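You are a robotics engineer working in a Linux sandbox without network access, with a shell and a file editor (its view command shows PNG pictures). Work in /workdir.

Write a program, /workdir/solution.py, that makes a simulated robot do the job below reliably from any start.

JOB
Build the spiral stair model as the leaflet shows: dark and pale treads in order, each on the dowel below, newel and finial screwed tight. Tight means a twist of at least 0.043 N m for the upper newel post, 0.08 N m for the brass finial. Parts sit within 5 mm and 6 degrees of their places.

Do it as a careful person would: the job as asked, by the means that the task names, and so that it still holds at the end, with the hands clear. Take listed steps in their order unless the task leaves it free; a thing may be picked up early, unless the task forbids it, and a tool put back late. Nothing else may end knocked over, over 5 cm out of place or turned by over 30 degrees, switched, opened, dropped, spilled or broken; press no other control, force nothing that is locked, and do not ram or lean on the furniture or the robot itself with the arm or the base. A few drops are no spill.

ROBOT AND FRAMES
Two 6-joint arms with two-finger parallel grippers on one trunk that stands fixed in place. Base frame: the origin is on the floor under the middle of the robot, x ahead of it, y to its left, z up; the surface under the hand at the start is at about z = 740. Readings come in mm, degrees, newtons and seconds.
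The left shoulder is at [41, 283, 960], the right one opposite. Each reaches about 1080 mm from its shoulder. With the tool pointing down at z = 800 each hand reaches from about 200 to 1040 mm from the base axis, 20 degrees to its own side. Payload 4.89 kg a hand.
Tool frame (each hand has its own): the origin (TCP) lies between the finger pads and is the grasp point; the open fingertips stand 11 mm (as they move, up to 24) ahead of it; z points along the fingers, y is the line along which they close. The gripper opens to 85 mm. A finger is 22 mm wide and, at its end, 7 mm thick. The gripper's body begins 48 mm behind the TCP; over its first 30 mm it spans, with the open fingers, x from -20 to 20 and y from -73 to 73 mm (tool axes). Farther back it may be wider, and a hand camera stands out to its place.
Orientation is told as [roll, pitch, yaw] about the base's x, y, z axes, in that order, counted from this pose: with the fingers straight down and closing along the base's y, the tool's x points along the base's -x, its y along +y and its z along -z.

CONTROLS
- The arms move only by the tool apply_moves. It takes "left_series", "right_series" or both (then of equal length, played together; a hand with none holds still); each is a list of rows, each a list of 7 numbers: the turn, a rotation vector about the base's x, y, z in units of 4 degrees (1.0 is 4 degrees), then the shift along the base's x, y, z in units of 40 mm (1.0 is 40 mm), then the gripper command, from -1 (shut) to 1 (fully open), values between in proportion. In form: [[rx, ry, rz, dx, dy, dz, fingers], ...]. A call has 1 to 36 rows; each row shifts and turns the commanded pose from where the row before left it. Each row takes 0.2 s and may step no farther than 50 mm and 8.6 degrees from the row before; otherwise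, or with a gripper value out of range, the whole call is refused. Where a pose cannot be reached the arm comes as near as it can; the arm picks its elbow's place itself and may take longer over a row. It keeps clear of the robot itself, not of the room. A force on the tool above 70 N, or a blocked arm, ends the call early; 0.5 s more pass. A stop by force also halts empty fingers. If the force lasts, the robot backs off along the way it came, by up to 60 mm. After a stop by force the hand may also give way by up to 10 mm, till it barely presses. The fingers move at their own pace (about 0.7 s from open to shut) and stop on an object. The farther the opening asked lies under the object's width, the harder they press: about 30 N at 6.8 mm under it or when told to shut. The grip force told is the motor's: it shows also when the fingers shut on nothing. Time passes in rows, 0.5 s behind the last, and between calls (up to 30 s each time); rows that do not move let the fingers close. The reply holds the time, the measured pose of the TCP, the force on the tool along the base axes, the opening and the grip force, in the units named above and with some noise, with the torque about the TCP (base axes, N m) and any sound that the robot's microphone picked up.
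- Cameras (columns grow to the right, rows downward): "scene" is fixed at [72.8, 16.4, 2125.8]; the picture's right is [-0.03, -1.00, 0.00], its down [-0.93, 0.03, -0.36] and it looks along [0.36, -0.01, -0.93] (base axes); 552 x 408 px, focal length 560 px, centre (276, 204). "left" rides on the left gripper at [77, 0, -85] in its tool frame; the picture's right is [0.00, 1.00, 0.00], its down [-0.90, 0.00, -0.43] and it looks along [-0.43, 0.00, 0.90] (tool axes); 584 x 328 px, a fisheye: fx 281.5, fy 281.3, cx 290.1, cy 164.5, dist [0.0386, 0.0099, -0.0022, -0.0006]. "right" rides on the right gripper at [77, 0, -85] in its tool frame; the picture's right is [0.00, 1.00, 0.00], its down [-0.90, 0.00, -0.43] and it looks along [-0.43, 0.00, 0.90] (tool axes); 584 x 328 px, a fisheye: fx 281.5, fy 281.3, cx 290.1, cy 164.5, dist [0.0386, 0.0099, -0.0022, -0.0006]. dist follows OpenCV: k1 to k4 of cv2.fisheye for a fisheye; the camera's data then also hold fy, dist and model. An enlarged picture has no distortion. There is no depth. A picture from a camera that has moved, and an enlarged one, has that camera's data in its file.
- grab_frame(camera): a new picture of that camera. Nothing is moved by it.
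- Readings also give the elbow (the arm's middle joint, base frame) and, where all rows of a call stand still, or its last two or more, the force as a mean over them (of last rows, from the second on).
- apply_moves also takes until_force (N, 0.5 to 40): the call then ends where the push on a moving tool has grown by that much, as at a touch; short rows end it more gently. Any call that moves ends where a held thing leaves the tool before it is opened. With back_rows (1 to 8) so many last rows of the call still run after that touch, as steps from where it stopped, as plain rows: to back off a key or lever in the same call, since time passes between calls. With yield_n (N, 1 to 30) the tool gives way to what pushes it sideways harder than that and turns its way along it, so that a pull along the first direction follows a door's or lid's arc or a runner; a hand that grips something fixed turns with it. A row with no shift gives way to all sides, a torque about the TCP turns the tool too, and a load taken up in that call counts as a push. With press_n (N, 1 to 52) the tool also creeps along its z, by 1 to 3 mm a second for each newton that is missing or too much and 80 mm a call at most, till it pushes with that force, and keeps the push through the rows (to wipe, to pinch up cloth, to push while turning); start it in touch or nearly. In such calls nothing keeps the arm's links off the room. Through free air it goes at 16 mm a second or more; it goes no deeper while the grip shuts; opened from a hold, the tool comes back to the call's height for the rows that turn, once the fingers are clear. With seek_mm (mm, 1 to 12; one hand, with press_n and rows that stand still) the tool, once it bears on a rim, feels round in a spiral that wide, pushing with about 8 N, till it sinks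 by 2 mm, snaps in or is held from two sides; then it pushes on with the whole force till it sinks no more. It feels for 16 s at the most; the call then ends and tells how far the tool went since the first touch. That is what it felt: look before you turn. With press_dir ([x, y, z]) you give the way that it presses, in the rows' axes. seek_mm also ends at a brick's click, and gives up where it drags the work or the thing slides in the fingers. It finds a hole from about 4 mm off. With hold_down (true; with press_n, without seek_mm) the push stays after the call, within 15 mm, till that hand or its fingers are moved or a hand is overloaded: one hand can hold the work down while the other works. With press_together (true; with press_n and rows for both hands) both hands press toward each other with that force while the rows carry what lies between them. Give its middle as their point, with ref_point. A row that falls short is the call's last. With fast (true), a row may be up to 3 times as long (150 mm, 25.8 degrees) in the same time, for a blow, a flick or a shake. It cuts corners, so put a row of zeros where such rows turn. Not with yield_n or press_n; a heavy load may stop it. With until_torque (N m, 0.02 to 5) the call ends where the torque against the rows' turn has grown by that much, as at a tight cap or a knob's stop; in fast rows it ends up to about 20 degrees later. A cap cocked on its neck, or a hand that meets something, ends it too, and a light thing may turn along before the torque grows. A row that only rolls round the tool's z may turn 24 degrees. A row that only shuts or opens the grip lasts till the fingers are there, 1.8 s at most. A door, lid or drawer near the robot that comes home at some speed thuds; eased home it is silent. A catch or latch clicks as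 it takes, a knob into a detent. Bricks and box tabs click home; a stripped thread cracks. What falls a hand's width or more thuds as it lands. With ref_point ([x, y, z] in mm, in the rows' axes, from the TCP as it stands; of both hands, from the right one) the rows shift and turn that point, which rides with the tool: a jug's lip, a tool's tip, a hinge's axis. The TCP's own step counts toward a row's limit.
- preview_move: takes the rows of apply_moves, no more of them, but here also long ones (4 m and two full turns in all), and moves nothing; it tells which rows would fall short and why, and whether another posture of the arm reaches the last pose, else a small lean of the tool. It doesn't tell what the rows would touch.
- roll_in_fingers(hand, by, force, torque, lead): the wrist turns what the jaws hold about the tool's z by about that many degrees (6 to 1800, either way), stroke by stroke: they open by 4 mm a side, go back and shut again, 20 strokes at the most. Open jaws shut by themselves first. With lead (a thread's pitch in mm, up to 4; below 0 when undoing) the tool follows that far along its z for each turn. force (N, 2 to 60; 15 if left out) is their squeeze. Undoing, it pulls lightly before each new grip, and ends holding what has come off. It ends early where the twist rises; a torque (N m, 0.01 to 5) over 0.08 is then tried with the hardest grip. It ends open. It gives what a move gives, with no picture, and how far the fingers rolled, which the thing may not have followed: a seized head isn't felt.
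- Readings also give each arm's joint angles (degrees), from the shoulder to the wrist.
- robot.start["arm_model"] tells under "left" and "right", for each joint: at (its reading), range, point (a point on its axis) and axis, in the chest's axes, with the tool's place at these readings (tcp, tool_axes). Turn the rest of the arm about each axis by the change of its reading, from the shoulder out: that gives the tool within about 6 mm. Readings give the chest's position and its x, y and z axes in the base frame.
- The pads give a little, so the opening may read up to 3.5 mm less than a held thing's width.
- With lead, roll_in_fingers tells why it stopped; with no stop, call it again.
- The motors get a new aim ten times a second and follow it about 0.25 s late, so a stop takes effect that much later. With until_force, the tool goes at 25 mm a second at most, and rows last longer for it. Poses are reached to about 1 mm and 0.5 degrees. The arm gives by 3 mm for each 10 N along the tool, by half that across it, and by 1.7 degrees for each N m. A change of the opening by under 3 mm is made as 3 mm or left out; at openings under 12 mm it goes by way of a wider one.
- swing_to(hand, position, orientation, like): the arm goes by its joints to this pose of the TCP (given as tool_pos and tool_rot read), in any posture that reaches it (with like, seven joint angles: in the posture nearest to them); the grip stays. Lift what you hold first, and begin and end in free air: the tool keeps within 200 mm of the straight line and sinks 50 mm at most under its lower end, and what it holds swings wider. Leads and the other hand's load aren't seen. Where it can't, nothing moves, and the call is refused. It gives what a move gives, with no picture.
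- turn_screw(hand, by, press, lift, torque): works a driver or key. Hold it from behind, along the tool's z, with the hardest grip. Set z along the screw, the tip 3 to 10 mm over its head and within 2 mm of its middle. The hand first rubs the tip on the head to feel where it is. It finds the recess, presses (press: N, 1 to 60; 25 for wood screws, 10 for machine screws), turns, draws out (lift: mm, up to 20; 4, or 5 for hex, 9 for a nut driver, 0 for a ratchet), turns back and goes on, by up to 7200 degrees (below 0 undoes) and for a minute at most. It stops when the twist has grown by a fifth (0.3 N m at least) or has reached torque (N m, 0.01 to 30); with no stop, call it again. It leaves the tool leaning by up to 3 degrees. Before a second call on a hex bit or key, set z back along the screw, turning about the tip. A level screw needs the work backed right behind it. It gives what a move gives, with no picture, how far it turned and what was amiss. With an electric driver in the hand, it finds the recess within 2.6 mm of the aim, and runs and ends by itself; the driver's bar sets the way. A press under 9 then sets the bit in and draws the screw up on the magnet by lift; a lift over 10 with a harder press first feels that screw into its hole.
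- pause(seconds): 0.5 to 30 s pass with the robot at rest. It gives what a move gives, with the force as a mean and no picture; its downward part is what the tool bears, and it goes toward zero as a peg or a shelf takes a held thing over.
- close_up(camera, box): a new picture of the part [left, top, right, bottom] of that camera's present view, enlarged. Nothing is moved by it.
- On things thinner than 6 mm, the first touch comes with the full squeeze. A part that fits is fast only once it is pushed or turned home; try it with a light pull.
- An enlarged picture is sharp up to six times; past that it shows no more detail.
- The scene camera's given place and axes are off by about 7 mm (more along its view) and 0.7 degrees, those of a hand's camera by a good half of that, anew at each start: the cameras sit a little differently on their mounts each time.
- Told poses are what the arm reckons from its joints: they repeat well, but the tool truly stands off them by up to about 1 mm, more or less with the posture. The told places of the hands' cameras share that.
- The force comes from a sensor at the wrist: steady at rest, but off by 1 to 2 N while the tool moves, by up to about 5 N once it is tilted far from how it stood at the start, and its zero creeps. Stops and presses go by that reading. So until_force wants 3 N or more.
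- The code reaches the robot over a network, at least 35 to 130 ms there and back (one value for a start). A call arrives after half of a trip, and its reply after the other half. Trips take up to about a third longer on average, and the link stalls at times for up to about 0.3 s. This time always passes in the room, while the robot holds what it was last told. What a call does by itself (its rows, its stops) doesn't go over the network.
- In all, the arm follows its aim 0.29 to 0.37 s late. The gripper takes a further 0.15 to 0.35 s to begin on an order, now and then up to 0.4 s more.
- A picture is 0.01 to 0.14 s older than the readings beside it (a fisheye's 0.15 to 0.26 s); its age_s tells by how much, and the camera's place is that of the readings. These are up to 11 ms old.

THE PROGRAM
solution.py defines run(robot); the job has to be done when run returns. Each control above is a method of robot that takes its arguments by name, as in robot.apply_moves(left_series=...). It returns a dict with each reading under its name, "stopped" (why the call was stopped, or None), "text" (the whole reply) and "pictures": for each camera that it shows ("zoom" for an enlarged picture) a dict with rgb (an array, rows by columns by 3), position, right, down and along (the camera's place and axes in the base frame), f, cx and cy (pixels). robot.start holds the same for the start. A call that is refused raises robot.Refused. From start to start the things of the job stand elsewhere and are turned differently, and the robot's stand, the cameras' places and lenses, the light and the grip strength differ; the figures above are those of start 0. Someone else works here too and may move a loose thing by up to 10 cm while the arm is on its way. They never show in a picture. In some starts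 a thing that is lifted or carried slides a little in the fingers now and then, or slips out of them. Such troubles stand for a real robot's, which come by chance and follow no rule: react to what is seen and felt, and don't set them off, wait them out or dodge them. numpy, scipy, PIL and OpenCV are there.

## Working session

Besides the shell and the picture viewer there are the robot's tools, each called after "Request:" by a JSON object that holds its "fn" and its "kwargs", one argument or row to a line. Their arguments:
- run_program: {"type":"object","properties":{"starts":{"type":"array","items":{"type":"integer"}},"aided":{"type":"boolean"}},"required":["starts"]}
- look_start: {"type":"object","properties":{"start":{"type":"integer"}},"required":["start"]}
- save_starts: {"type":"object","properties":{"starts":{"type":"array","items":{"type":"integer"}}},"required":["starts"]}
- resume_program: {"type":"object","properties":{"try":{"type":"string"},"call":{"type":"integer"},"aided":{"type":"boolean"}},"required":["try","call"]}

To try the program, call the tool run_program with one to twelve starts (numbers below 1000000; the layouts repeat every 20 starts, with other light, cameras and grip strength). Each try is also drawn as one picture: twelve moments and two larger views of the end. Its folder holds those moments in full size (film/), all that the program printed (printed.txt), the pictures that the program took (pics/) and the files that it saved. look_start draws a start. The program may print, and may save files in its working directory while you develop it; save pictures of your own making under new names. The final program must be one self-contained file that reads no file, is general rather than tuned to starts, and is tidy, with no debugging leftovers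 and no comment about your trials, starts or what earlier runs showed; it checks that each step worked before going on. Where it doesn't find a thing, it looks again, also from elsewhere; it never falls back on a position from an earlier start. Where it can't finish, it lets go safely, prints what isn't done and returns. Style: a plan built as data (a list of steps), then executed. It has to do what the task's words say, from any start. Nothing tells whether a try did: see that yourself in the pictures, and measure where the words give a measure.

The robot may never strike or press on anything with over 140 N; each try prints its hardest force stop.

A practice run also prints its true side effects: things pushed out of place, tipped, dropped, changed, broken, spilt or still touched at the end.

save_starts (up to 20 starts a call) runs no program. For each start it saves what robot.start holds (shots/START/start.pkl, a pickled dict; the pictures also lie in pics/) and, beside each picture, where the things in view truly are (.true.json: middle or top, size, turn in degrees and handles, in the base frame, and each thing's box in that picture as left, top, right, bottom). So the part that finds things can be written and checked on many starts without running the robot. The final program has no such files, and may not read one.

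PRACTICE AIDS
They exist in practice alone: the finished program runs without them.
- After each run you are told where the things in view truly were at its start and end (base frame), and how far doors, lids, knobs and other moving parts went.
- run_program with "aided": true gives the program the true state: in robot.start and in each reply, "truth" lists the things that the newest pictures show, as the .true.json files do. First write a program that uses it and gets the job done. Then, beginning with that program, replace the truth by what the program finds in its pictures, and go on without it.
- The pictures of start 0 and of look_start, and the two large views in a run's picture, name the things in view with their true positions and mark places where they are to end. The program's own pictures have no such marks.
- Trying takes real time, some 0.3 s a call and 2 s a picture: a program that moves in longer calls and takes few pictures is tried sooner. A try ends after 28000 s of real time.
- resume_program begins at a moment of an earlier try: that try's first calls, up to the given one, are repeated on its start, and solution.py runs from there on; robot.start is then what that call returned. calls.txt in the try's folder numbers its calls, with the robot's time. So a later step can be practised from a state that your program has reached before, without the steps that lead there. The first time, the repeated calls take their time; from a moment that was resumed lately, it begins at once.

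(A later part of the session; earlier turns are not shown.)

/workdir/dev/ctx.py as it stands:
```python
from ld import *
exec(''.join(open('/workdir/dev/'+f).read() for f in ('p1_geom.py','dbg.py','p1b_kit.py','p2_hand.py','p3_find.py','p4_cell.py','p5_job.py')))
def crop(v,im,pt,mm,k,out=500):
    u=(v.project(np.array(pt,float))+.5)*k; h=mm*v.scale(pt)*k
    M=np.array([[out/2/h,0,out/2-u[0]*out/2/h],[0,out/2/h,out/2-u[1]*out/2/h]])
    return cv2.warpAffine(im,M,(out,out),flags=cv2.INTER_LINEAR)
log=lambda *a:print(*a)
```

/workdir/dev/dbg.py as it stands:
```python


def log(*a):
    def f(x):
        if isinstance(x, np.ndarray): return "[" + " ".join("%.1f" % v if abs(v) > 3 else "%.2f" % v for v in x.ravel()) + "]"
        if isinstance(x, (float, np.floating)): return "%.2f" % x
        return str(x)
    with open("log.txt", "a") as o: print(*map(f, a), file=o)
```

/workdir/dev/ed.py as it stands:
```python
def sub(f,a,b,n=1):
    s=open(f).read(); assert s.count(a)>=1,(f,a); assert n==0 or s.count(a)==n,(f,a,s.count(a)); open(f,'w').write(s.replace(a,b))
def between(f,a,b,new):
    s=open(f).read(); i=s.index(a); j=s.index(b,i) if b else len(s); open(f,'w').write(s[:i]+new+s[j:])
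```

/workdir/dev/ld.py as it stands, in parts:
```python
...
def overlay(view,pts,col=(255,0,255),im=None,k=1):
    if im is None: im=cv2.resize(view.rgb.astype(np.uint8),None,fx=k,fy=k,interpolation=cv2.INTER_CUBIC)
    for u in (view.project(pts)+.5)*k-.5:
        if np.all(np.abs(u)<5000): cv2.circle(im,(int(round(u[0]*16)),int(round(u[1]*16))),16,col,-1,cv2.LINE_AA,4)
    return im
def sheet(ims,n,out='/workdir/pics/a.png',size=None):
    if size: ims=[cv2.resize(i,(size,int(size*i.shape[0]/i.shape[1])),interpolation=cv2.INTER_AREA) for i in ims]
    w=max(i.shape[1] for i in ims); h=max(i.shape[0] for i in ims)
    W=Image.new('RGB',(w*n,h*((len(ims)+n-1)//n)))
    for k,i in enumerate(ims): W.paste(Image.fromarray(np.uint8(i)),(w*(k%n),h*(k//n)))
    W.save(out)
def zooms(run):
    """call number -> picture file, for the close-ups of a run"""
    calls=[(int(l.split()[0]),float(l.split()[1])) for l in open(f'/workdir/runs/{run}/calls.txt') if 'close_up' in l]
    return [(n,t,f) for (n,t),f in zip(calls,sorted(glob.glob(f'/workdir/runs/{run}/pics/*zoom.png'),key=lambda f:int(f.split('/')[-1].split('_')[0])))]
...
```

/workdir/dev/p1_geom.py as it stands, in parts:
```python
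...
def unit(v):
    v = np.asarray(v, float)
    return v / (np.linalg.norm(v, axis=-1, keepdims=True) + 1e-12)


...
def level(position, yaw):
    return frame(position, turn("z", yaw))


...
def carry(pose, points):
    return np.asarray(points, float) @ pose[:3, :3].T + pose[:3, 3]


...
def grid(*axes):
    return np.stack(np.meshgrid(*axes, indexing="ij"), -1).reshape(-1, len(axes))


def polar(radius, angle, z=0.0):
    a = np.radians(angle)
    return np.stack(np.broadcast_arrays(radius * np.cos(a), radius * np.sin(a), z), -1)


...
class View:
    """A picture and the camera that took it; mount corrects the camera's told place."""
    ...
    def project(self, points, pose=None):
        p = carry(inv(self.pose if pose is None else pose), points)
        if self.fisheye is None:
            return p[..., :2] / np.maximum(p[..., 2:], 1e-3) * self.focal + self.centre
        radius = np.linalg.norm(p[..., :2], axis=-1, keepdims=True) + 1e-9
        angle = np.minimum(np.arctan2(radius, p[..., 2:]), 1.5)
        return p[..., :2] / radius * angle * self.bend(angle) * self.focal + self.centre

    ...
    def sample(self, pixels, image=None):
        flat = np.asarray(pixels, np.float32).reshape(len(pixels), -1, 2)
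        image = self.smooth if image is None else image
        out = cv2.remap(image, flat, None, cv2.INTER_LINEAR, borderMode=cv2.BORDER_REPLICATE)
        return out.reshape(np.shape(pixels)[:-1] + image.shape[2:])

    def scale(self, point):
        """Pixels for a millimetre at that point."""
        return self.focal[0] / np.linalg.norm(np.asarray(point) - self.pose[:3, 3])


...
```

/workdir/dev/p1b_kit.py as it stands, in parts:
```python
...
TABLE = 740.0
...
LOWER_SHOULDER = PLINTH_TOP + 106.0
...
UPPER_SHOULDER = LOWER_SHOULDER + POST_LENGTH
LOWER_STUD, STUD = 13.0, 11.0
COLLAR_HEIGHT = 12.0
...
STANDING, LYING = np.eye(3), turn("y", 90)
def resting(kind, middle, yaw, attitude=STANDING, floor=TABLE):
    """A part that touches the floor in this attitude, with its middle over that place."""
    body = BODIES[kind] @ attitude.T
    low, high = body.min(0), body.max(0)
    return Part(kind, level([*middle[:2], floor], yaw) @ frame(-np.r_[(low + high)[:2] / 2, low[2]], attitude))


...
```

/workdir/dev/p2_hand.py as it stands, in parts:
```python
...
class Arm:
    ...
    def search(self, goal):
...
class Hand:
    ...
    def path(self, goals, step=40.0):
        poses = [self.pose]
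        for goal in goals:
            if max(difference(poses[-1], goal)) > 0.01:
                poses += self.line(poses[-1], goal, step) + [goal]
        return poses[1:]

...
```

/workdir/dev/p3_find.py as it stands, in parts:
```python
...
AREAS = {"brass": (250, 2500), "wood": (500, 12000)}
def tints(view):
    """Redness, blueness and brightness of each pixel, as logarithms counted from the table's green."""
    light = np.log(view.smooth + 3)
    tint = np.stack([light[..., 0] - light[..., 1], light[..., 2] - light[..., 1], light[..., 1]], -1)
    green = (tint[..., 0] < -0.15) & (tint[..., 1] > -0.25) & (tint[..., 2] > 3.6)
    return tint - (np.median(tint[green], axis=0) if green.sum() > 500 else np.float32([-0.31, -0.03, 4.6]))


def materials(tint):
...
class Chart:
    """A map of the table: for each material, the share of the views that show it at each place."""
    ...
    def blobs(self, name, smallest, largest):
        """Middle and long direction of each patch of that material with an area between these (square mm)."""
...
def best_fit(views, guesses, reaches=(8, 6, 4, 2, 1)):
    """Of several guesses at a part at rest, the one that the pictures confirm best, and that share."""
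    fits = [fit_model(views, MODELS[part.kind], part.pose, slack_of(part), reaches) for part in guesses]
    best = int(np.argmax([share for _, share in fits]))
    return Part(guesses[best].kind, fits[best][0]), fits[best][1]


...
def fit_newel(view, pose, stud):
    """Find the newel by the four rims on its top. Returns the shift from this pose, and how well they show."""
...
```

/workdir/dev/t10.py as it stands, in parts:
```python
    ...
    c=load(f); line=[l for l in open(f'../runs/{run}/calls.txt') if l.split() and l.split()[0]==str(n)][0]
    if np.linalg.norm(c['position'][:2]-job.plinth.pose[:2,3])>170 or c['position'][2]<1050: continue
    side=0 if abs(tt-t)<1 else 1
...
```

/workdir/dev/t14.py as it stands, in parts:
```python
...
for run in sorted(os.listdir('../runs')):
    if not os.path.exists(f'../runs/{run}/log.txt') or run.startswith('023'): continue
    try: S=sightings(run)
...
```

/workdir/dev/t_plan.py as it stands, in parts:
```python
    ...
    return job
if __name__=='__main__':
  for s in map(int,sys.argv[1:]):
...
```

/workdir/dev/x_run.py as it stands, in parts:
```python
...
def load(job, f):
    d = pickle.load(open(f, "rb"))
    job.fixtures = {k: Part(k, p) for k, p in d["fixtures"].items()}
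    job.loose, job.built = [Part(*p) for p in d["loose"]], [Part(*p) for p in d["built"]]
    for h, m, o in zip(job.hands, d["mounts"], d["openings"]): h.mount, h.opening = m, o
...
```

View /workdir/pics/a.png

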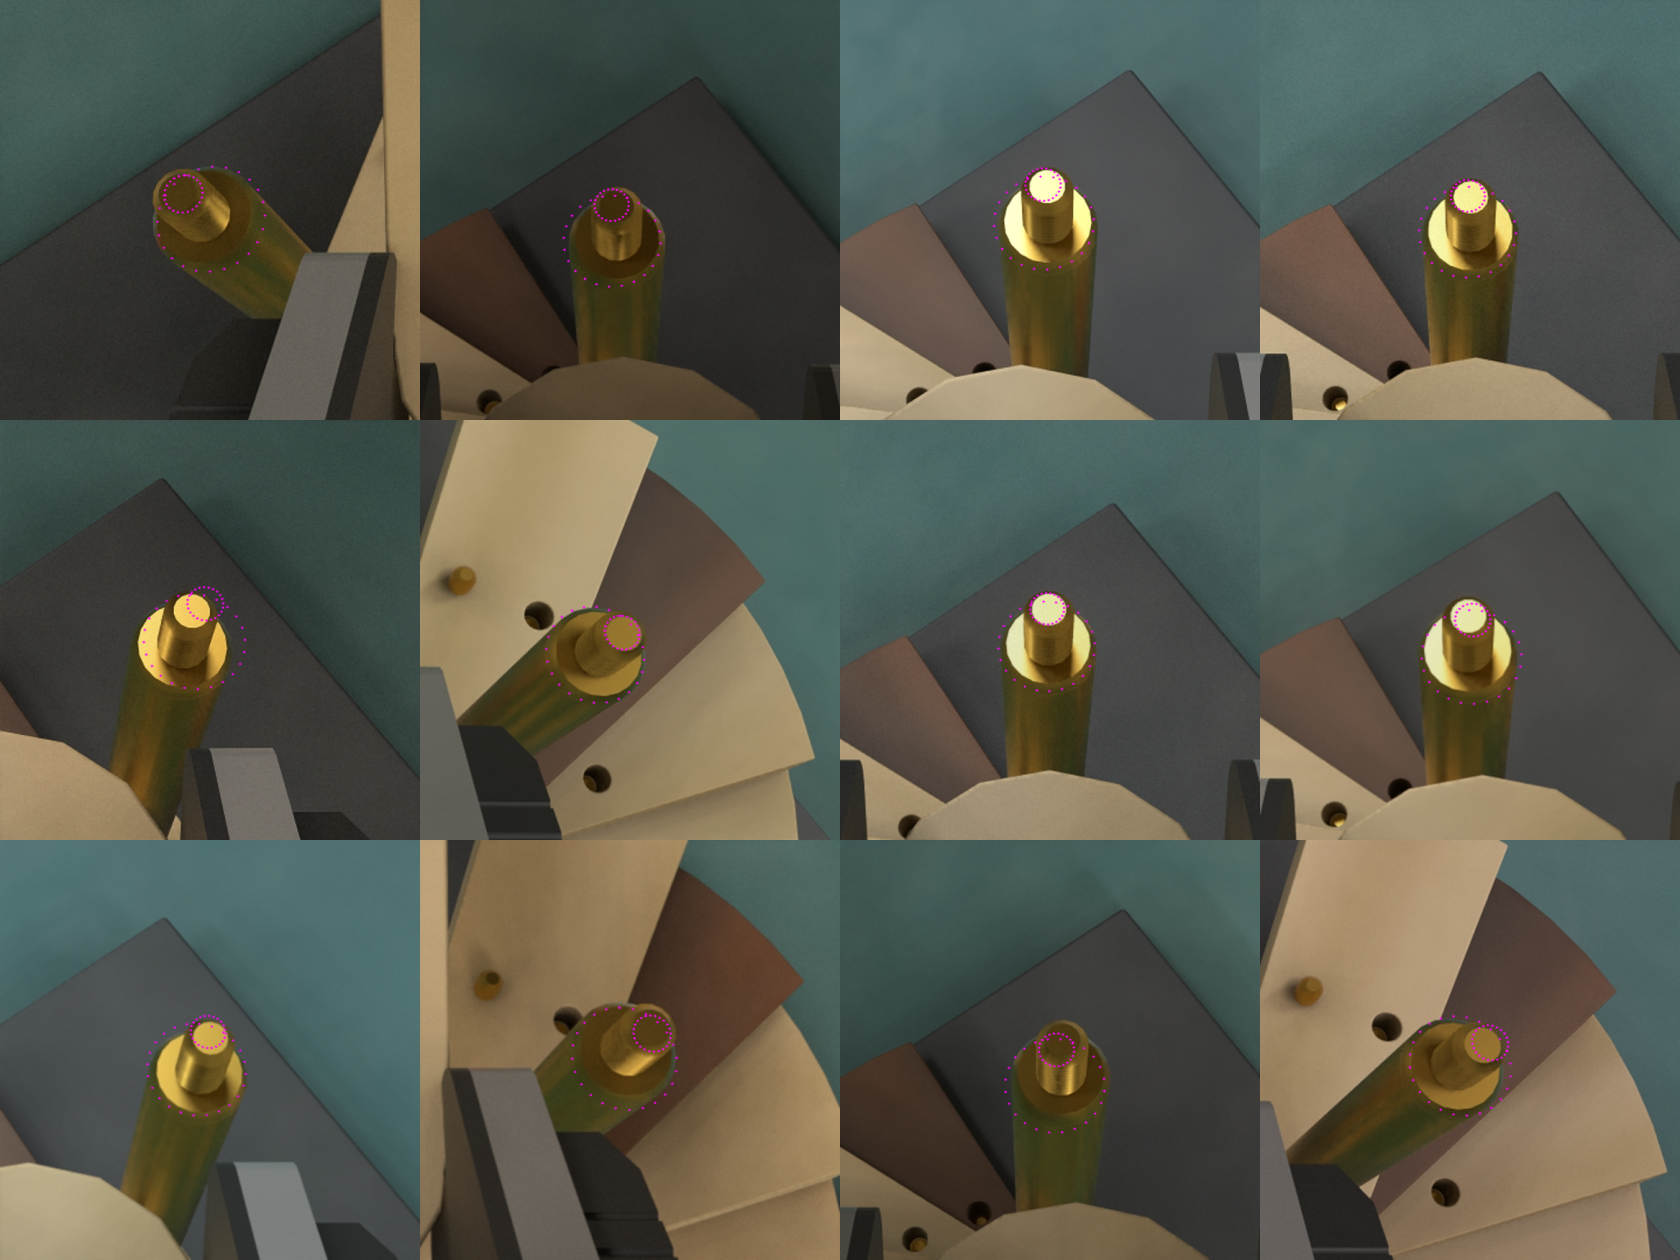

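```bash
cd /workdir/dev; cp sights_res.pkl sights_old_res.pkl; python3 t13.py >/dev/null; cat > t15.py <<'E'
from ctx import *
import pickle
D=pickle.load(open('sights.pkl','rb'))+pickle.load(open('sights_old.pkl','rb')); R=pickle.load(open('sights_res.pkl','rb'))+pickle.load(open('sights_old_res.pkl','rb'))
print([ (D[i]['s'],D[i]['k'],round(float(R[i]['none'][1]),2),D[i]['sure']) for i in range(len(D)) if R[i]['none'][1]<0.45])
o=sorted([i for i in range(len(D)) if R[i]['none'][1]>0.45],key=lambda i:R[i]['none'][1]-R[i]['none'][2])[:6]
o+=sorted([i for i in range(len(D)) if R[i]['none'][1]>0.45 and R[i]['old'][1]>0.55],key=lambda i:-np.linalg.norm(R[i]['none'][0]-R[i]['old'][0]))[:6]
ims=[]
for i in o:
    d=D[i]; v=View(load(d['f']),d['mount']); up=d['k']>=7; base=d['prior'] if d['k'] else d['after']
    pose=level((*(base[:2,3]+R[i]['none'][0]),UPPER_SHOULDER if up else LOWER_SHOULDER),0)
    print(d['s'],d['k'],d['g'],*['%s %.2f %.2f  %.2f/%.2f'%(k,*R[i][k][0],*R[i][k][1:]) for k in ('none','old')])
    ims.append(overlay(v,np.concatenate([carry(pose,polar(r,np.arange(0,360,20),z)) for r,z in ((6,-1),(2,STUD if up else LOWER_STUD))])))
sheet(ims,4,size=360)
E
python3 t15.py
```

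```text
[('021_start114', 100, 0.11, 0.6), ('021_start115', 100, 0.15, 0.86), ('021_start116', 100, 0.1, 0.84), ('021_start117', 100, 0.04, 0.79), ('021_start118', 100, 0.11, 0.72), ('021_start119', 100, 0.03, 0.81), ('022_start128', 0, 0.18, 0.63), ('022_start134', 100, 0.18, 0.66), ('022_start135', 100, 0.04, 0.81), ('022_start136', 100, 0.1, 0.83), ('022_start137', 100, 0.03, 0.76)]
020_start108 6 (0, 0, 0) none -1.40 0.40  0.62/0.54 old -1.85 0.25  0.62/0.53
139 6 (0, 0, 0) none -0.05 -0.35  0.60/0.51 old -0.50 -0.35  0.59/0.49
147 5 (-9, 0, 15) none 0.70 0.40  0.51/0.42 old 0.70 0.40  0.51/0.40
147 6 (0, 0, 0) none -0.35 -0.80  0.61/0.49 old -0.50 -0.80  0.61/0.43
140 5 (-9, 0, 32) none -0.05 -0.05  0.64/0.52 old -0.20 -0.20  0.62/0.45
144 6 (0, 0, 0) none -0.35 0.10  0.63/0.50 old -0.35 0.10  0.63/0.43
020_start108 6 (0, 0, 0) none -1.40 0.40  0.62/0.54 old -1.85 0.25  0.62/0.53
139 6 (0, 0, 0) none -0.05 -0.35  0.60/0.51 old -0.50 -0.35  0.59/0.49
140 2 (-9, 0, 32) none 0.10 -0.05  0.66/0.45 old -0.05 -0.35  0.62/0.35
148 10 (-9, 0, 32) none 0.40 0.25  0.88/0.53 old 0.70 0.10  0.84/0.49
141 7 (-9, 0, 48) none 0.40 0.10  0.81/0.56 old 0.40 -0.20  0.66/0.54
141 12 (-9, 0, 32) none 0.25 0.85  0.91/0.57 old 0.25 1.15  0.85/0.52
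```

View /workdir/pics/a.png

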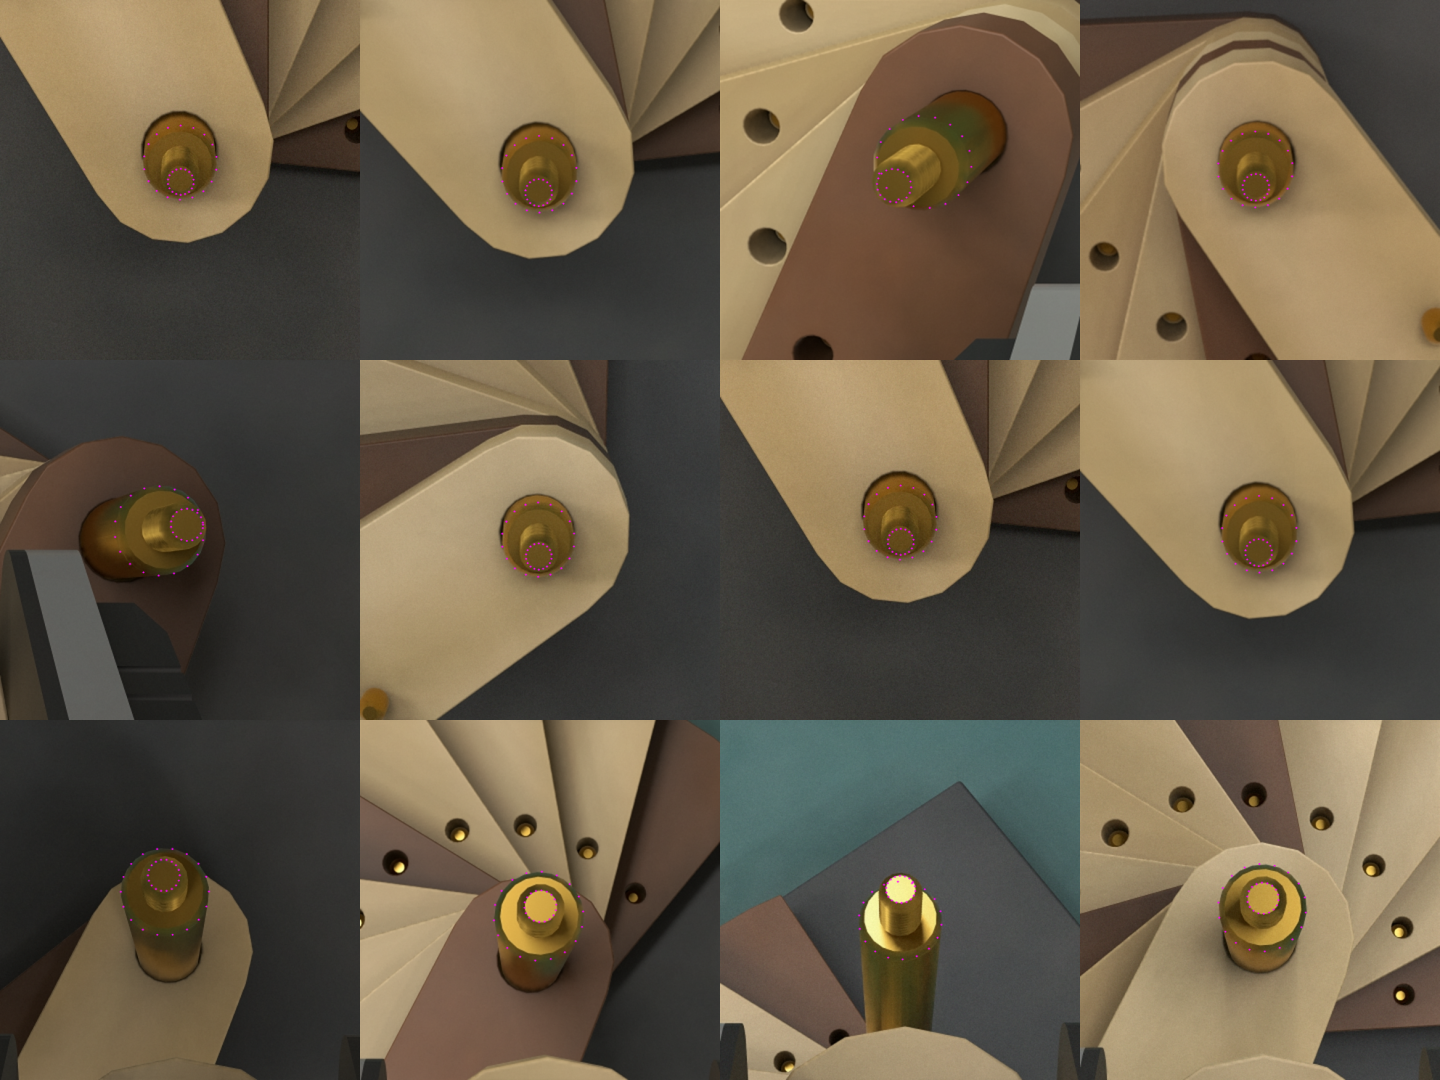

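```bash
cd /workdir/dev; python3 - <<'E'
from ed import *
between('p3_find.py','def fit_newel','def newel_top','''def fit_newel(view, pose, stud):
    """Find the newel by the four rims on its top. Returns the shift from this pose, and how well they show."""
    shifts = grid(np.arange(-5, 5, 0.12), np.arange(-5, 5, 0.12), [0])
    light = np.log(cv2.GaussianBlur(view.rgb, (0, 0), 0.12 * view.scale(pose[:3, 3])) + 15)
    score = -0.003 * np.sum(shifts ** 2, axis=1)
    for radius, z in ((6.0, -1.0), (5.2, 0), (3.0, stud - 1.2), (2.0, stud)):
        rims = [carry(pose, polar(radius + by, np.arange(0, 360, 10), z)) for by in (-0.2, 0.2)]
        inner, outer = (view.sample(view.project(shifts[:, None] + rim), light) for rim in rims)
        score += np.mean(np.tanh(np.linalg.norm(inner - outer, axis=2) / 0.25), axis=1) / 4
    return shifts[score.argmax()], float(score.max())


''')
E
ls ../runs/023_start139; cat ../runs/023_start139/printed.txt | head; cat ../runs/023_start139/log.txt | tail -60
```

```text
calls.txt
film
film.png
log.txt
pics
printed.txt
solution.py
state1.pkl
state10.pkl
state11.pkl
state12.pkl
state13.pkl
state14.pkl
state15.pkl
state16.pkl
state2.pkl
state3.pkl
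state4.pkl
state5.pkl
state6.pkl
state7.pkl
state8.pkl
state9.pkl
on [0.01 0.06]
stopped right ): the force on the tool changed by as much as was asked; the commanded  [674.5 -39.8 952.6] [-2.60 -1.70 2.70]
seat 0.22
placed [0.23 0.05 -0.44] 0.35 0.46 0.91
== state 12 t 985.20 call 421
inspect pale [-0.57 -0.64 -0.38] 0.12 1.00
grip right (40, 0, 30) 37.40
stopped right ): the force on the tool changed by as much as was asked; the commanded  [522.4 219.6 768.9] [-2.60 -1.40 0.70]
stopped right ): the force on the tool changed by as much as was asked; the commanded  [522.4 219.5 768.9] [-2.60 -1.10 0.70]
stopped right ): the force on the tool changed by as much as was asked; the commanded  [522.4 219.6 768.9] [-2.50 -1.30 0.90]
stopped right ): the force on the tool changed by as much as was asked; the commanded  [522.5 219.6 768.9] [-2.60 -1.20 1.00]
put down [-0.69 -0.39 0.17]
inspect pale [0.41 -0.68 -0.26] 0.19 1.00
grip left (-9, 0, 15) 32.40
sight [-0.10 -0.15 0.28] [0.00 -0.11 0.20] 0.84 newel [0.04 -0.56] 0.75
on [-0.17 0.18]
   sink 2.12 [-0.47 0.24 5.4]
seat -0.78
placed [0.60 -0.22 -1.20] -0.06 0.76 0.96
== state 13 t 1085.40 call 471
inspect landing [-1.11 -0.82 -0.17] 0.15 0.86
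grip left (12, 0, 0) 54.00
sight [1.91 -0.81 -0.61] [0.02 -0.17 0.16] 0.81 newel [0.04 -0.56] 0.72
on [-0.07 -0.35]
   sink 1.33 [-0.68 0.32 6.0]
seat -1.57
placed [0.83 0.24 -1.04] 0.46 1.00 0.65
== state 14 t 1131.70 call 496
inspect collar [-0.12 -0.34 -0.09] 0.01 1.00
grip right (0, -78, 0) 25.90
sight [0.31 1.69 -0.27] [-0.03 0.11 -0.00] 1.00 newel [0.04 1.36] 0.69
on [0.30 0.02]
   sink 2.27 [-1.30 -0.35 5.2]
seat -0.73
placed [0.05 0.31 0.11] -0.00 0.93 0.99
== state 15 t 1175.70 call 519
inspect finial [0.03 -0.08 0.01] 0.51 0.86
grip right (11, 0, 60) 22.70
stopped right ): the force on the tool changed by as much as was asked; the commanded  [497.0 -220.4 772.3] [0.00 0.20 0.30]
stopped right ): the force on the tool changed by as much as was asked; the commanded  [496.9 -220.4 772.3] [-0.50 -0.20 0.40]
stopped right ): the force on the tool changed by as much as was asked; the commanded  [496.9 -220.4 772.3] [-0.20 0.00 0.10]
put down [-0.05 -0.25 0.60]
inspect finial [0.65 -0.08 -0.06] 0.01 0.88
grip right (0, 0, 0) 22.30
sight [0.19 0.61 -0.03] [0.05 -0.73 -0.00] 0.92 newel [-0.08 -0.20] 0.78
stopped right ): the force on the tool changed by as much as was asked; the commanded  [673.7 -39.1 1021.6] [-2.30 -1.10 0.90]
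stopped right ): the force on the tool changed by as much as was asked; the commanded  [673.6 -39.2 1021.6] [-1.70 -0.80 0.70]
stopped right ): the force on the tool changed by as much as was asked; the commanded  [673.6 -39.2 1021.6] [-1.20 -0.60 0.80]
stopped right ): the force on the tool changed by as much as was asked; the commanded  [673.6 -39.1 1021.6] [-1.20 -0.70 1.20]
caught [-0.09 0.34 6.4]
roll [673.2 -39.1 1020.4] 360.00 None
roll [673.1 -39.2 1020.0] 360.00 None
roll [673.5 -39.5 1019.8] 360.00 None
roll [673.4 -39.2 1018.9] 360.00 None
roll [672.9 -39.2 1018.3] 360.00 None
roll [673.1 -39.3 1018.0] 312.00 the twist at the wrist rose to the torque asked for
roll [673.8 -39.4 1018.0] 1.00 the twist at the wrist rose to the torque asked for
tight 2.81
placed [-0.22 0.03 -0.01] 0.00 0.24 0.43
== state 16 t 1457.80 call 578
```

```bash
cd /workdir/runs; grep -n -B14 -A12 "could not be lifted" 023_start138/log.txt | cut -c1-170; echo; grep -n -A40 "== state 14" 023_start138/log.txt | cut -c1-170
```

```text
178-seat -0.57
179-placed [-0.08 0.08 -1.36] -0.33 0.41 0.88
180-== state 12 t 1566.30 call 674
181-inspect pale [0.05 0.23 -0.31] 0.12 1.00
182-grip left (-9, 0, 32) 32.40
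183-sight [2.08 1.19 -1.17] [-0.02 1.00 -0.60] 0.78 newel [-1.04 0.52] 0.87
184-on [-0.04 0.47]
185-   sink 1.28 [-0.90 0.09 6.4]
186-seat -1.62
187-placed [-0.00 -0.03 -1.39] -0.39 0.50 0.88
188-== state 13 t 1620.50 call 702
189-inspect landing [0.03 -0.06 -0.38] 0.07 0.85
190-grip left (12, 0, 12) 54.00
191-stopped left : the held thing left the tool; the commanded pose is now the measured o [803.6 76.5 811.0] [1.00 -0.60 0.10]
192:!! TROUBLE the landing part could not be lifted t 1637.70
193-stock la br br
194-plinth by pale [0.65 0.28 -1.13] -0.37 0.97
195-brass finial [933.2 -190.5 751.2] [-0.60 0.80 0.01] 0.97
196-brass finial [985.5 -118.7 740.1] [0.00 0.00 1.00] 1.00
197-inspect landing [0.26 0.07 -0.36] 0.04 0.87
198-grip left (12, 0, 22) 54.50
199-sight [0.12 1.25 1.69] [0.06 1.21 -1.14] 0.79 newel [-1.28 2.32] 0.81
200-on [-0.32 -0.15]
201-   sink 2.82 [-0.07 -1.18 5.4]
202-seat -0.10
203-placed [-0.90 -0.08 -0.89] 0.09 0.14 0.69
204-== state 14 t 1742.70 call 763

204:== state 14 t 1742.70 call 763
205-!! TROUBLE no collar part is to be had t 1742.70
206-stock br br
207-plinth by landing [1.16 -1.10 -1.03] -0.46 0.67
208-brass finial [933.1 -190.7 751.2] [-0.60 0.80 0.02] 0.96
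209-brass finial [985.3 -118.4 740.1] [0.00 0.00 1.00] 1.00
210-!! TROUBLE no collar part is to be had t 1796.30
211-stock br br
212-plinth by landing [-0.60 -0.60 -0.74] -0.63 0.66
213-brass finial [933.1 -190.8 751.2] [-0.60 0.80 0.01] 0.98
214-brass finial [985.1 -118.4 740.1] [0.00 0.00 1.00] 1.00
215-!! TROUBLE no collar part is to be had t 1886.80
216-stock br br
217-plinth by landing [-0.31 -0.58 -0.38] -0.62 0.68
218-brass finial [933.2 -190.6 751.2] [-0.60 0.80 0.02] 0.97
219-brass collar [984.8 -119.2 751.8] [-0.00 -0.00 1.00] 1.00
220-inspect collar [0.05 0.17 0.13] 0.01 1.00
221-grip right (0, -194, 15) 25.70
222-sight [0.80 -2.20 -0.10] [-0.02 0.21 0.00] 0.93 newel [-0.56 0.40] 0.66
223-on [0.18 0.23]
224-   sink 1.50 [0.87 -1.64 7.6]
225-seat -1.43
226-placed [-0.25 0.45 -0.87] 0.00 0.47 0.96
227-== state 15 t 2026.20 call 914
228-inspect finial [0.13 -0.10 0.02] 0.26 0.93
229-grip right (13, 0, 0) 22.10
230-stopped right ): the held thing left the tool; the commanded pose is now the measured  [925.7 -180.7 812.0] [-0.10 -0.70 -1.80]
231-!! TROUBLE the finial part slipped out t 2047.00
232-stock br
233-plinth by landing [0.70 0.25 -0.54] -0.62 0.63
234-brass finial [930.9 -153.7 751.2] [-0.70 0.71 0.02] 0.95
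235-inspect finial [0.08 0.29 -0.00] 0.66 0.96
236-grip right (13, 0, 0) 22.10
237-stopped right ): the force on the tool changed by as much as was asked; the commanded  [506.7 -223.6 766.2] [-0.20 -0.90 -0.20]
238-put down [-0.16 -0.16 0.16]
239-inspect finial [0.80 -0.62 -0.04] 3.07 0.87
240-grip right (13, 180, -30) 22.30
241-stopped right ): the force on the tool changed by as much as was asked; the commanded  [497.6 -230.8 765.4] [0.80 -2.10 -0.40]
242-put down [-0.25 1.73 -0.02]
243-inspect finial [0.52 0.36 -0.05] 0.03 0.81
244-grip right (0, -45, 0) 22.30
```

```bash
cd /workdir/dev; cat > t16.py <<'E'
from t_plan import *
import os,re
from multiprocessing import Pool
def cases(run):
    """pictures in which brass things were identified"""
    L=[l for l in open(f'../runs/{run}/log.txt') if l.startswith('brass ')]
    if not L or not os.path.exists(f'../runs/{run}/state1.pkl'): return []
    places=[]
    for l in L:
        p=np.array(list(map(float,re.search(r'\[(.*?)\]',l)[1].split())))
        if all(np.linalg.norm(p[:2]-q[:2])>6 for q in places): places.append(p)
    st=pickle.load(open(f'../runs/{run}/state1.pkl','rb')); out=[]
    for n,t,f in zooms(run):
        c=json.load(open(f.replace('.png','.json')))
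        for p in places:
            d=np.array([*p[:2],750])-c['position']; 
            if 180<np.linalg.norm(d)<400 and unit(d)@unit(c['along'])>0.99 and c['f']>1200: out.append((run,f,p,st['mounts']))
    return out
def work(a):
    run,f,p,mounts=a; best=None
    for m in mounts:
        view=View(load(f),m); res=[]
        for middle,yaw in Chart([view],TABLE+11).blobs('brass',*AREAS['brass']):
            if np.linalg.norm(middle-p[:2])<25:
                ways=[("collar", 0, STANDING), ("finial", 0, STANDING),("finial",0,LYING),("finial",180,LYING)]
                res=[best_fit([view],[resting(k,middle,yaw+e,w)],(7,5,3,2,1,0.6))[1] for k,e,w in ways]
        return run,f,p,res,unit(view.pose[:3,3]-[*p[:2],750])[2]
if __name__=='__main__':
    C=sum([cases(r) for r in sorted(os.listdir('../runs')) if r[:3] in('021','022','023') and os.path.exists(f'../runs/{r}/log.txt')],[])
    print(len(C))
    with Pool(2) as P: R=P.map(work,C)
    pickle.dump(R,open('brass.pkl','wb'))
    for run,f,p,res,z in R:
        if res and max(res[:2])>max(res[2:]): print(run,f[-14:],p[:2].round(),np.round(res,2),round(np.degrees(np.arccos(z))))
E
time python3 t16.py
```

```text
137
021_start110 s/066_zoom.png [ 553. -492.] [1.   0.   0.11 0.14] 4
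021_start110 s/272_zoom.png [ 553. -492.] [1.   0.   0.12 0.13] 4
021_start110 s/275_zoom.png [696. 110.] [0.23 0.94 0.23 0.25] 4
021_start114 s/072_zoom.png [ 808. -349.] [0.53 1.   0.14 0.15] 5
021_start115 s/069_zoom.png [ 722. -289.] [1.   1.   0.14 0.16] 5
021_start116 s/069_zoom.png [ 787. -245.] [1.   1.   0.13 0.14] 5
021_start117 s/069_zoom.png [ 759. -189.] [0.39 1.   0.19 0.18] 4
021_start118 s/071_zoom.png [ 986. -117.] [0.28 1.   0.21 0.18] 4
021_start119 s/066_zoom.png [ 482. -164.] [0.3  0.   0.17 0.17] 4
022_start128 s/072_zoom.png [ 766. -272.] [1.   0.   0.13 0.14] 3
022_start128 s/228_zoom.png [ 766. -272.] [1.   0.   0.12 0.13] 3
022_start128 s/278_zoom.png [ 766. -272.] [1.   0.   0.13 0.12] 3
022_start128 s/328_zoom.png [ 766. -272.] [1.   0.   0.19 0.14] 2
022_start130 s/066_zoom.png [ 555. -492.] [1.   1.   0.17 0.14] 2
022_start131 s/074_zoom.png [ 957. -239.] [0.42 0.   0.14 0.14] 4
022_start132 s/066_zoom.png [ 538. -416.] [0.7  0.   0.17 0.13] 5
022_start134 s/069_zoom.png [ 507. -356.] [0.18 0.31 0.23 0.29] 9
022_start134 s/072_zoom.png [ 808. -348.] [0.32 1.   0.16 0.22] 6
022_start135 s/069_zoom.png [ 722. -288.] [0.35 0.   0.17 0.12] 3
022_start136 s/070_zoom.png [ 784. -244.] [1.   0.96 0.13 0.14] 7
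022_start137 s/069_zoom.png [ 758. -188.] [0.64 0.   0.17 0.12] 4
023_start138 s/071_zoom.png [ 985. -119.] [0.68 0.   0.12 0.13] 3
023_start138 s/462_zoom.png [ 985. -119.] [0.67 0.   0.13 0.12] 2
023_start138 s/515_zoom.png [ 985. -119.] [0.72 0.   0.18 0.13] 3
023_start138 s/585_zoom.png [ 985. -119.] [0.92 0.   0.12 0.13] 3
023_start138 s/638_zoom.png [ 985. -119.] [0.74 0.   0.12 0.17] 3
023_start138 s/801_zoom.png [ 985. -119.] [0.66 0.   0.13 0.19] 2
023_start138 s/853_zoom.png [ 985. -119.] [0.71 0.   0.13 0.13] 3
023_start138 s/902_zoom.png [ 985. -119.] [0.73 0.   0.17 0.18] 3
023_start138 s/951_zoom.png [ 985. -119.] [0.72 0.   0.17 0.13] 3
023_start139 s/066_zoom.png [ 483. -166.] [0.42 0.   0.14 0.18] 4
023_start140 s/069_zoom.png [ 710. -144.] [1.   0.83 0.14 0.14] 2
023_start140 s/435_zoom.png [ 710. -144.] [1.   0.98 0.14 0.12] 2
023_start140 s/616_zoom.png [ 710. -144.] [1.   0.98 0.12 0.12] 2
023_start140 s/765_zoom.png [ 737. -452.] [0.21 1.   0.16 0.17] 2
023_start141 s/127_zoom.png [ 639. -378.] [0.39 0.21 0.13 0.27] 5
023_start141 s/129_zoom.png [ 789. -392.] [0.36 1.   0.13 0.21] 5
023_start142 s/072_zoom.png [694. -39.] [1.   0.   0.13 0.12] 3
023_start143 s/066_zoom.png [ 810. -259.] [1.   1.   0.13 0.14] 3
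023_start143 s/181_zoom.png [ 810. -259.] [1.   1.   0.13 0.13] 3
023_start144 s/066_zoom.png [ 706. -501.] [1.   1.   0.14 0.13] 5
023_start144 s/112_zoom.png [ 706. -501.] [1.   1.   0.13 0.13] 4
023_start144 s/493_zoom.png [ 706. -501.] [1.   1.   0.13 0.13] 4
023_start144 s/554_zoom.png [ 706. -501.] [1.   1.   0.13 0.14] 4
023_start144 s/732_zoom.png [ 706. -501.] [1.   1.   0.13 0.14] 4
023_start145 s/070_zoom.png [ 725. -228.] [0.57 1.   0.15 0.14] 5
023_start145 s/116_zoom.png [ 725. -228.] [0.57 1.   0.17 0.14] 5
023_start145 s/379_zoom.png [ 725. -228.] [0.59 1.   0.14 0.14] 5
023_start145 s/532_zoom.png [ 725. -228.] [0.58 1.   0.14 0.14] 5
023_start146 s/069_zoom.png [716. -58.] [0.46 1.   0.12 0.14] 3
023_start146 s/069_zoom.png [714. -51.] [0.46 1.   0.12 0.14] 3
023_start146 s/147_zoom.png [716. -58.] [0.45 1.   0.13 0.13] 3
023_start146 s/147_zoom.png [714. -51.] [0.45 1.   0.13 0.13] 2
023_start146 s/442_zoom.png [716. -58.] [0.47 1.   0.14 0.14] 3
023_start146 s/442_zoom.png [714. -51.] [0.47 1.   0.14 0.14] 3
023_start146 s/530_zoom.png [716. -58.] [0.45 1.   0.14 0.14] 3
023_start146 s/530_zoom.png [714. -51.] [0.45 1.   0.14 0.14] 2
023_start146 s/698_zoom.png [716. -58.] [0.45 1.   0.14 0.13] 5
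023_start146 s/698_zoom.png [714. -51.] [0.45 1.   0.14 0.13] 3
023_start147 s/066_zoom.png [ 603. -556.] [1.   0.96 0.12 0.14] 4
023_start148 s/073_zoom.png [ 765. -271.] [0.33 0.   0.1  0.18] 5
023_start148 s/286_zoom.png [ 765. -271.] [0.32 0.   0.17 0.17] 5
023_start148 s/449_zoom.png [ 765. -271.] [0.33 0.   0.12 0.2 ] 5
023_start149 s/068_zoom.png [796.  46.] [1.   1.   0.14 0.12] 4
real	0m22.760s
user	0m38.752s
sys	0m2.225s
```

```bash
cd /workdir/dev; cat > t17.py <<'E'
from t_plan import *
R=pickle.load(open('brass.pkl','rb')); ims=[]; seen=set()
for run,f,p,res,z in R:
    if res and max(res[:2])>max(res[2:]) and (run,tuple(p[:2].round(-1))) not in seen:
        seen.add((run,tuple(p[:2].round(-1))))
        st=pickle.load(open(f'../runs/{run}/state1.pkl','rb'))
        best=None
        for m in st['mounts']:
            view=View(load(f),m)
            for middle,yaw in Chart([view],TABLE+11).blobs('brass',*AREAS['brass']):
                e=np.linalg.norm(middle-p[:2])
                if e<25 and (best is None or e<best[0]): best=(e,view,middle,yaw)
        e,view,middle,yaw=best
        fits=[best_fit([view],[resting(k,middle,0)],(7,5,3,2,1,0.6)) for k in ('collar','finial')]
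        c=fits[0][0]; pts=polar(3.5,np.arange(0,360,30),-COLLAR_HEIGHT/2)
        t=view.sample(view.project(carry(c.pose,pts)),tints(view))
        print(len(ims),run,p.round(),'%.2f %.2f'%(fits[0][1],fits[1][1]),np.median(t,0).round(2),materials(t)['brass'].mean().round(2))
        im=overlay(view,carry(c.pose,pts)); u=view.project([*middle,751]).astype(int); h=int(20*view.scale([*middle,751]))
        im=cv2.resize(im[max(u[1]-h,0):u[1]+h,max(u[0]-h,0):u[0]+h],(170,170)); cv2.putText(im,str(len(ims)),(3,15),0,.5,(255,255,255)); ims.append(im)
sheet(ims,8)
E
time python3 t17.py
```

```text
0 021_start110 [ 553. -492.  752.] 1.00 1.00 [ 0.11  0.   -0.84] 0.0
1 021_start110 [696. 110. 740.] 0.29 0.94 [ 0.51 -0.88 -0.23] 1.0
2 021_start114 [ 808. -349.  751.] 1.00 1.00 [ 0.11 -0.01 -1.11] 0.0
3 021_start115 [ 722. -289.  752.] 1.00 1.00 [ 0.03  0.01 -0.96] 0.0
4 021_start116 [ 787. -245.  752.] 1.00 1.00 [ 0.07  0.   -0.9 ] 0.0
5 021_start117 [ 759. -189.  752.] 1.00 1.00 [ 0.11 -0.01 -0.93] 0.0
6 021_start118 [ 986. -117.  752.] 1.00 1.00 [ 0.01 -0.09 -2.36] 0.0
7 021_start119 [ 482. -164.  753.] 1.00 0.83 [ 0.07  0.01 -0.82] 0.0
8 022_start128 [ 766. -272.  751.] 1.00 1.00 [ 0.07 -0.   -0.99] 0.0
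9 022_start130 [ 555. -492.  752.] 1.00 1.00 [ 0.1   0.02 -0.89] 0.0
10 022_start131 [ 957. -239.  751.] 1.00 1.00 [ 0.05 -0.02 -2.23] 0.0
11 022_start132 [ 538. -416.  752.] 1.00 0.96 [ 0.09  0.01 -0.87] 0.0
12 022_start134 [ 507. -356.  751.] 0.14 0.14 [ 0.22 -0.6  -0.51] 0.5
13 022_start134 [ 808. -348.  752.] 1.00 0.75 [ 0.11 -0.01 -1.01] 0.0
14 022_start135 [ 722. -288.  752.] 1.00 1.00 [ 0.03  0.01 -0.97] 0.0
15 022_start136 [ 784. -244.  751.] 1.00 1.00 [ 0.05 -0.   -0.88] 0.0
16 022_start137 [ 758. -188.  752.] 1.00 1.00 [ 0.11 -0.01 -0.94] 0.0
17 023_start138 [ 985. -119.  752.] 1.00 1.00 [ 0.05 -0.04 -2.33] 0.0
18 023_start139 [ 483. -166.  752.] 1.00 1.00 [ 0.06  0.01 -0.82] 0.0
19 023_start140 [ 710. -144.  752.] 1.00 1.00 [ 0.11  0.   -0.77] 0.0
20 023_start140 [ 737. -452.  740.] 0.23 0.98 [ 0.48 -0.81  0.01] 1.0
21 023_start141 [ 639. -378.  751.] 0.27 0.20 [ 0.55 -0.9  -0.36] 0.83
22 023_start141 [ 789. -392.  752.] 1.00 0.98 [ 0.04  0.   -1.15] 0.08
23 023_start142 [694. -39. 752.] 1.00 1.00 [ 0.03  0.   -1.22] 0.0
24 023_start143 [ 810. -259.  752.] 1.00 1.00 [ 0.08 -0.   -1.11] 0.0
25 023_start144 [ 706. -501.  752.] 1.00 1.00 [ 0.07  0.01 -1.01] 0.0
26 023_start145 [ 725. -228.  752.] 1.00 1.00 [ 0.07 -0.   -0.9 ] 0.0
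27 023_start146 [716. -58. 752.] 1.00 1.00 [ 0.07  0.01 -0.84] 0.0
28 023_start146 [714. -51. 752.] 0.46 1.00 [ 0.07  0.01 -0.84] 0.0
29 023_start147 [ 603. -556.  752.] 1.00 1.00 [ 0.09  0.   -0.85] 0.0
30 023_start148 [ 765. -271.  751.] 1.00 1.00 [ 0.07  0.01 -1.02] 0.0
31 023_start149 [796.  46. 751.] 1.00 1.00 [ 0.06  0.   -1.11] 0.0
real	0m9.799s
user	0m8.956s
sys	0m1.113s
```

View /workdir/pics/a.png

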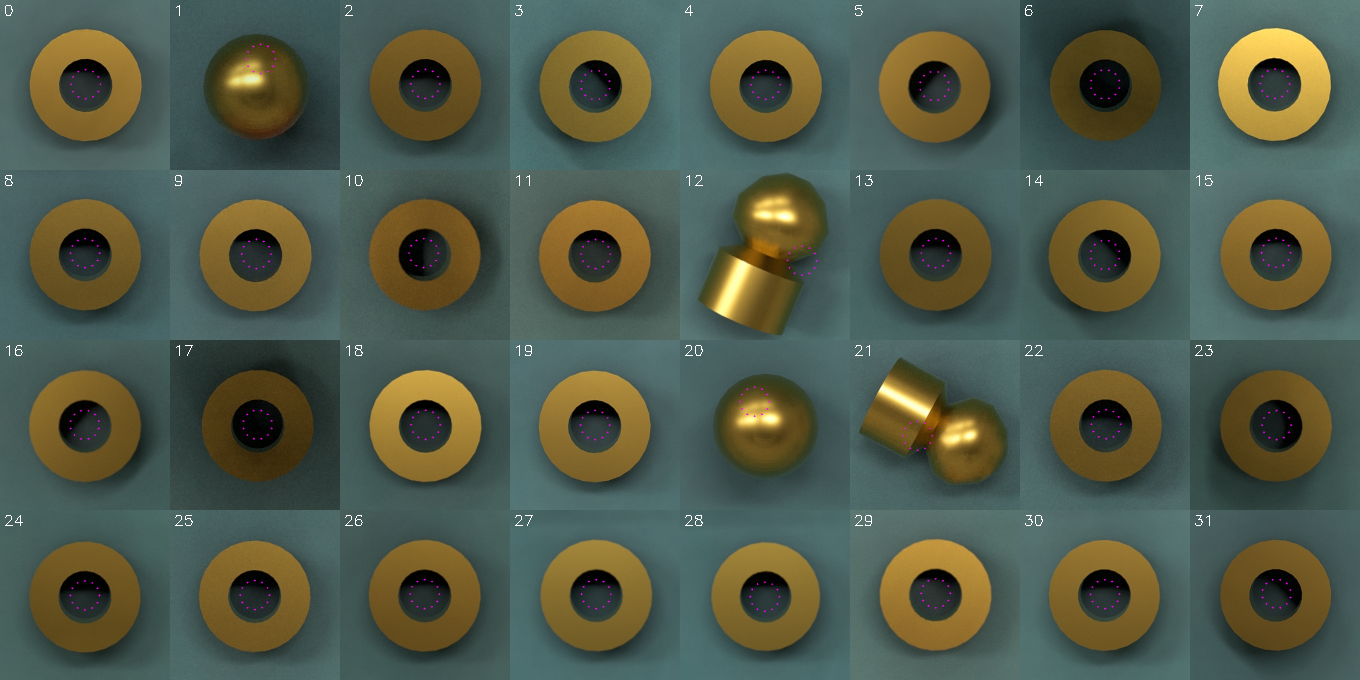

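```bash
cd /workdir/dev; python3 - <<'E'
from ed import *
between('p3_find.py','    ways = [("collar", 0, STANDING)','    part, share = best_fit([view], [resting(kind','''    reaches = (7, 5, 3, 2, 1, 0.6)
    part, share = best_fit([view], [resting("collar", middle, yaw, STANDING, floor)], reaches)
    if share > 0.6:
        return part, share
    ways = [("finial", 0, STANDING)] + list(product(["finial"] + long * ["post"], (0, 180), [LYING]))
''')
E
cd /workdir/runs; sed -n '/== state 6/,/== state 7/p;/== state 15/,$p' 023_start140/log.txt | cut -c1-170; echo; grep -B8 -A10 "not in the fingers" 023_start146/log.txt | cut -c1-170; grep -h "TROUBLE" 023*/log.txt | sed 's/ t [0-9.]*$//' | sort | uniq -c
```

```text
== state 6 t 504.50 call 226
post [-0.18 0.79 0.44] 0.10 1.00
inspect post [-0.57 -0.03 0.84] 0.12 0.79
grip right (0, 0, 0) 12.00
sight [1.39 -0.98 -1.30] [0.28 0.44 0.00] 0.99 newel [0.64 0.16] 0.64
stopped right ): the force on the tool changed by as much as was asked; the commanded  [651.4 3.5 970.3] [2.80 -1.20 -0.30]
stopped right ): the force on the tool changed by as much as was asked; the commanded  [651.5 3.5 970.3] [0.70 -0.60 0.60]
   sink 2.55 [-0.10 -0.35 5.1]
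caught [0.93 0.19 2.55]
roll [652.3 3.7 969.3] 360.00 None
roll [651.4 3.2 969.0] 360.00 None
roll [651.6 3.3 967.8] 360.00 None
roll [651.8 3.7 966.9] 360.00 None
roll [651.0 3.00 966.7] 131.00 the twist at the wrist rose to the torque asked for
roll [651.7 3.3 966.6] 169.00 the twist at the wrist rose to the torque asked for
roll [651.8 3.1 966.3] 182.00 the twist at the wrist rose to the torque asked for
roll [651.5 2.60 966.8] 28.00 the twist at the wrist rose to the torque asked for
tight -0.96
placed [0.55 -0.39 -0.27] 0.00 0.07 0.98
== state 7 t 797.10 call 270
== state 15 t 1601.20 call 667
inspect finial [-1.00 0.31 -0.04] 0.50 0.91
grip left (11, 0, 60) 22.90
stopped left : the held thing left the tool; the commanded pose is now the measured o [806.2 -56.3 1010.2] [-0.20 0.60 -1.60]
!! TROUBLE the finial part slipped out t 1628.30
stock br
plinth by landing [0.39 0.17 -0.94] 3.55 0.53
brass finial [737.3 -451.8 740.0] [0.00 0.00 1.00] 0.98
inspect finial [-0.46 -0.32 -0.05] 0.00 0.73
grip right (0, -45, 0) 22.40
sight [-0.94 0.37 -1.06] [-0.43 -0.43 0.00] 0.80 newel [0.76 0.64] 0.76
stopped right ): the force on the tool changed by as much as was asked; the commanded  [652.2 2.80 1025.1] [-1.80 2.10 0.60]
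stopped right ): the force on the tool changed by as much as was asked; the commanded  [652.2 2.90 1025.1] [-0.80 0.60 1.10]
stopped right ): the force on the tool changed by as much as was asked; the commanded  [652.2 2.70 1025.1] [-1.30 2.50 1.10]
stopped right ): the force on the tool changed by as much as was asked; the commanded  [652.2 2.80 1025.1] [-0.30 0.50 0.80]
caught [-0.93 1.04 8.6]
roll [652.4 2.90 1024.3] 360.00 None
roll [652.0 3.3 1023.8] 360.00 None
roll [651.9 3.7 1022.5] 360.00 None
roll [651.3 4.0 1022.0] 360.00 None
roll [652.1 3.00 1021.3] 360.00 None
roll [651.7 3.2 1019.9] 310.00 the twist at the wrist rose to the torque asked for
roll [652.3 3.4 1019.8] 1.00 the twist at the wrist rose to the torque asked for
tight 3.26
placed [-0.19 -0.66 -0.57] -0.00 0.27 0.52
== state 16 t 1945.80 call 745

on [0.01 -0.58]
   sink 0.71 [-0.07 -0.35 4.2]
   sink 0.71 [-0.40 -0.59 5.0]
seat -2.29
placed [-0.20 -0.14 -1.27] 0.21 0.17 0.87
== state 1 t 185.90 call 82
inspect pale [0.51 -0.25 -1.00] 0.09 0.98
grip right (-9, 0, 32) 0.00
!! TROUBLE the pale part is not in the fingers t 210.00
standing post 822.00 -50.00 0.81
stock pa pa pa pa pa pa pa pa da pa da la po br br
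plinth by dark [-0.27 -0.60 -0.78] 0.15 0.87
brass collar [715.7 -57.7 751.5] [0.00 -0.00 1.00] 1.00
brass finial [821.8 -112.1 751.2] [0.31 -0.95 0.03] 0.98
inspect pale [-0.81 -0.64 -0.67] 0.06 1.00
grip left (-9, 0, 32) 32.60
sight [0.00 1.62 0.32] [0.01 0.29 -0.78] 0.77 newel [-0.68 -0.68] 0.72
on [-0.36 -0.02]
stopped left : the force on the tool changed by as much as was asked; the commanded p [647.9 100.0 808.2] [1.40 -0.40 0.90]
      3 !! TROUBLE no collar part is to be had
      1 !! TROUBLE the collar part slipped out
      1 !! TROUBLE the dark part is not where it was
      3 !! TROUBLE the dark part slipped out
      3 !! TROUBLE the finial part slipped out
      1 !! TROUBLE the landing part could not be lifted
      3 !! TROUBLE the pale part does not go down to its seat
      2 !! TROUBLE the pale part has shifted in the fingers
      1 !! TROUBLE the pale part is not in the fingers
      4 !! TROUBLE the pale part is not where it was
      5 !! TROUBLE the pale part slipped out
      1 !! TROUBLE the plinth is not where it was
```

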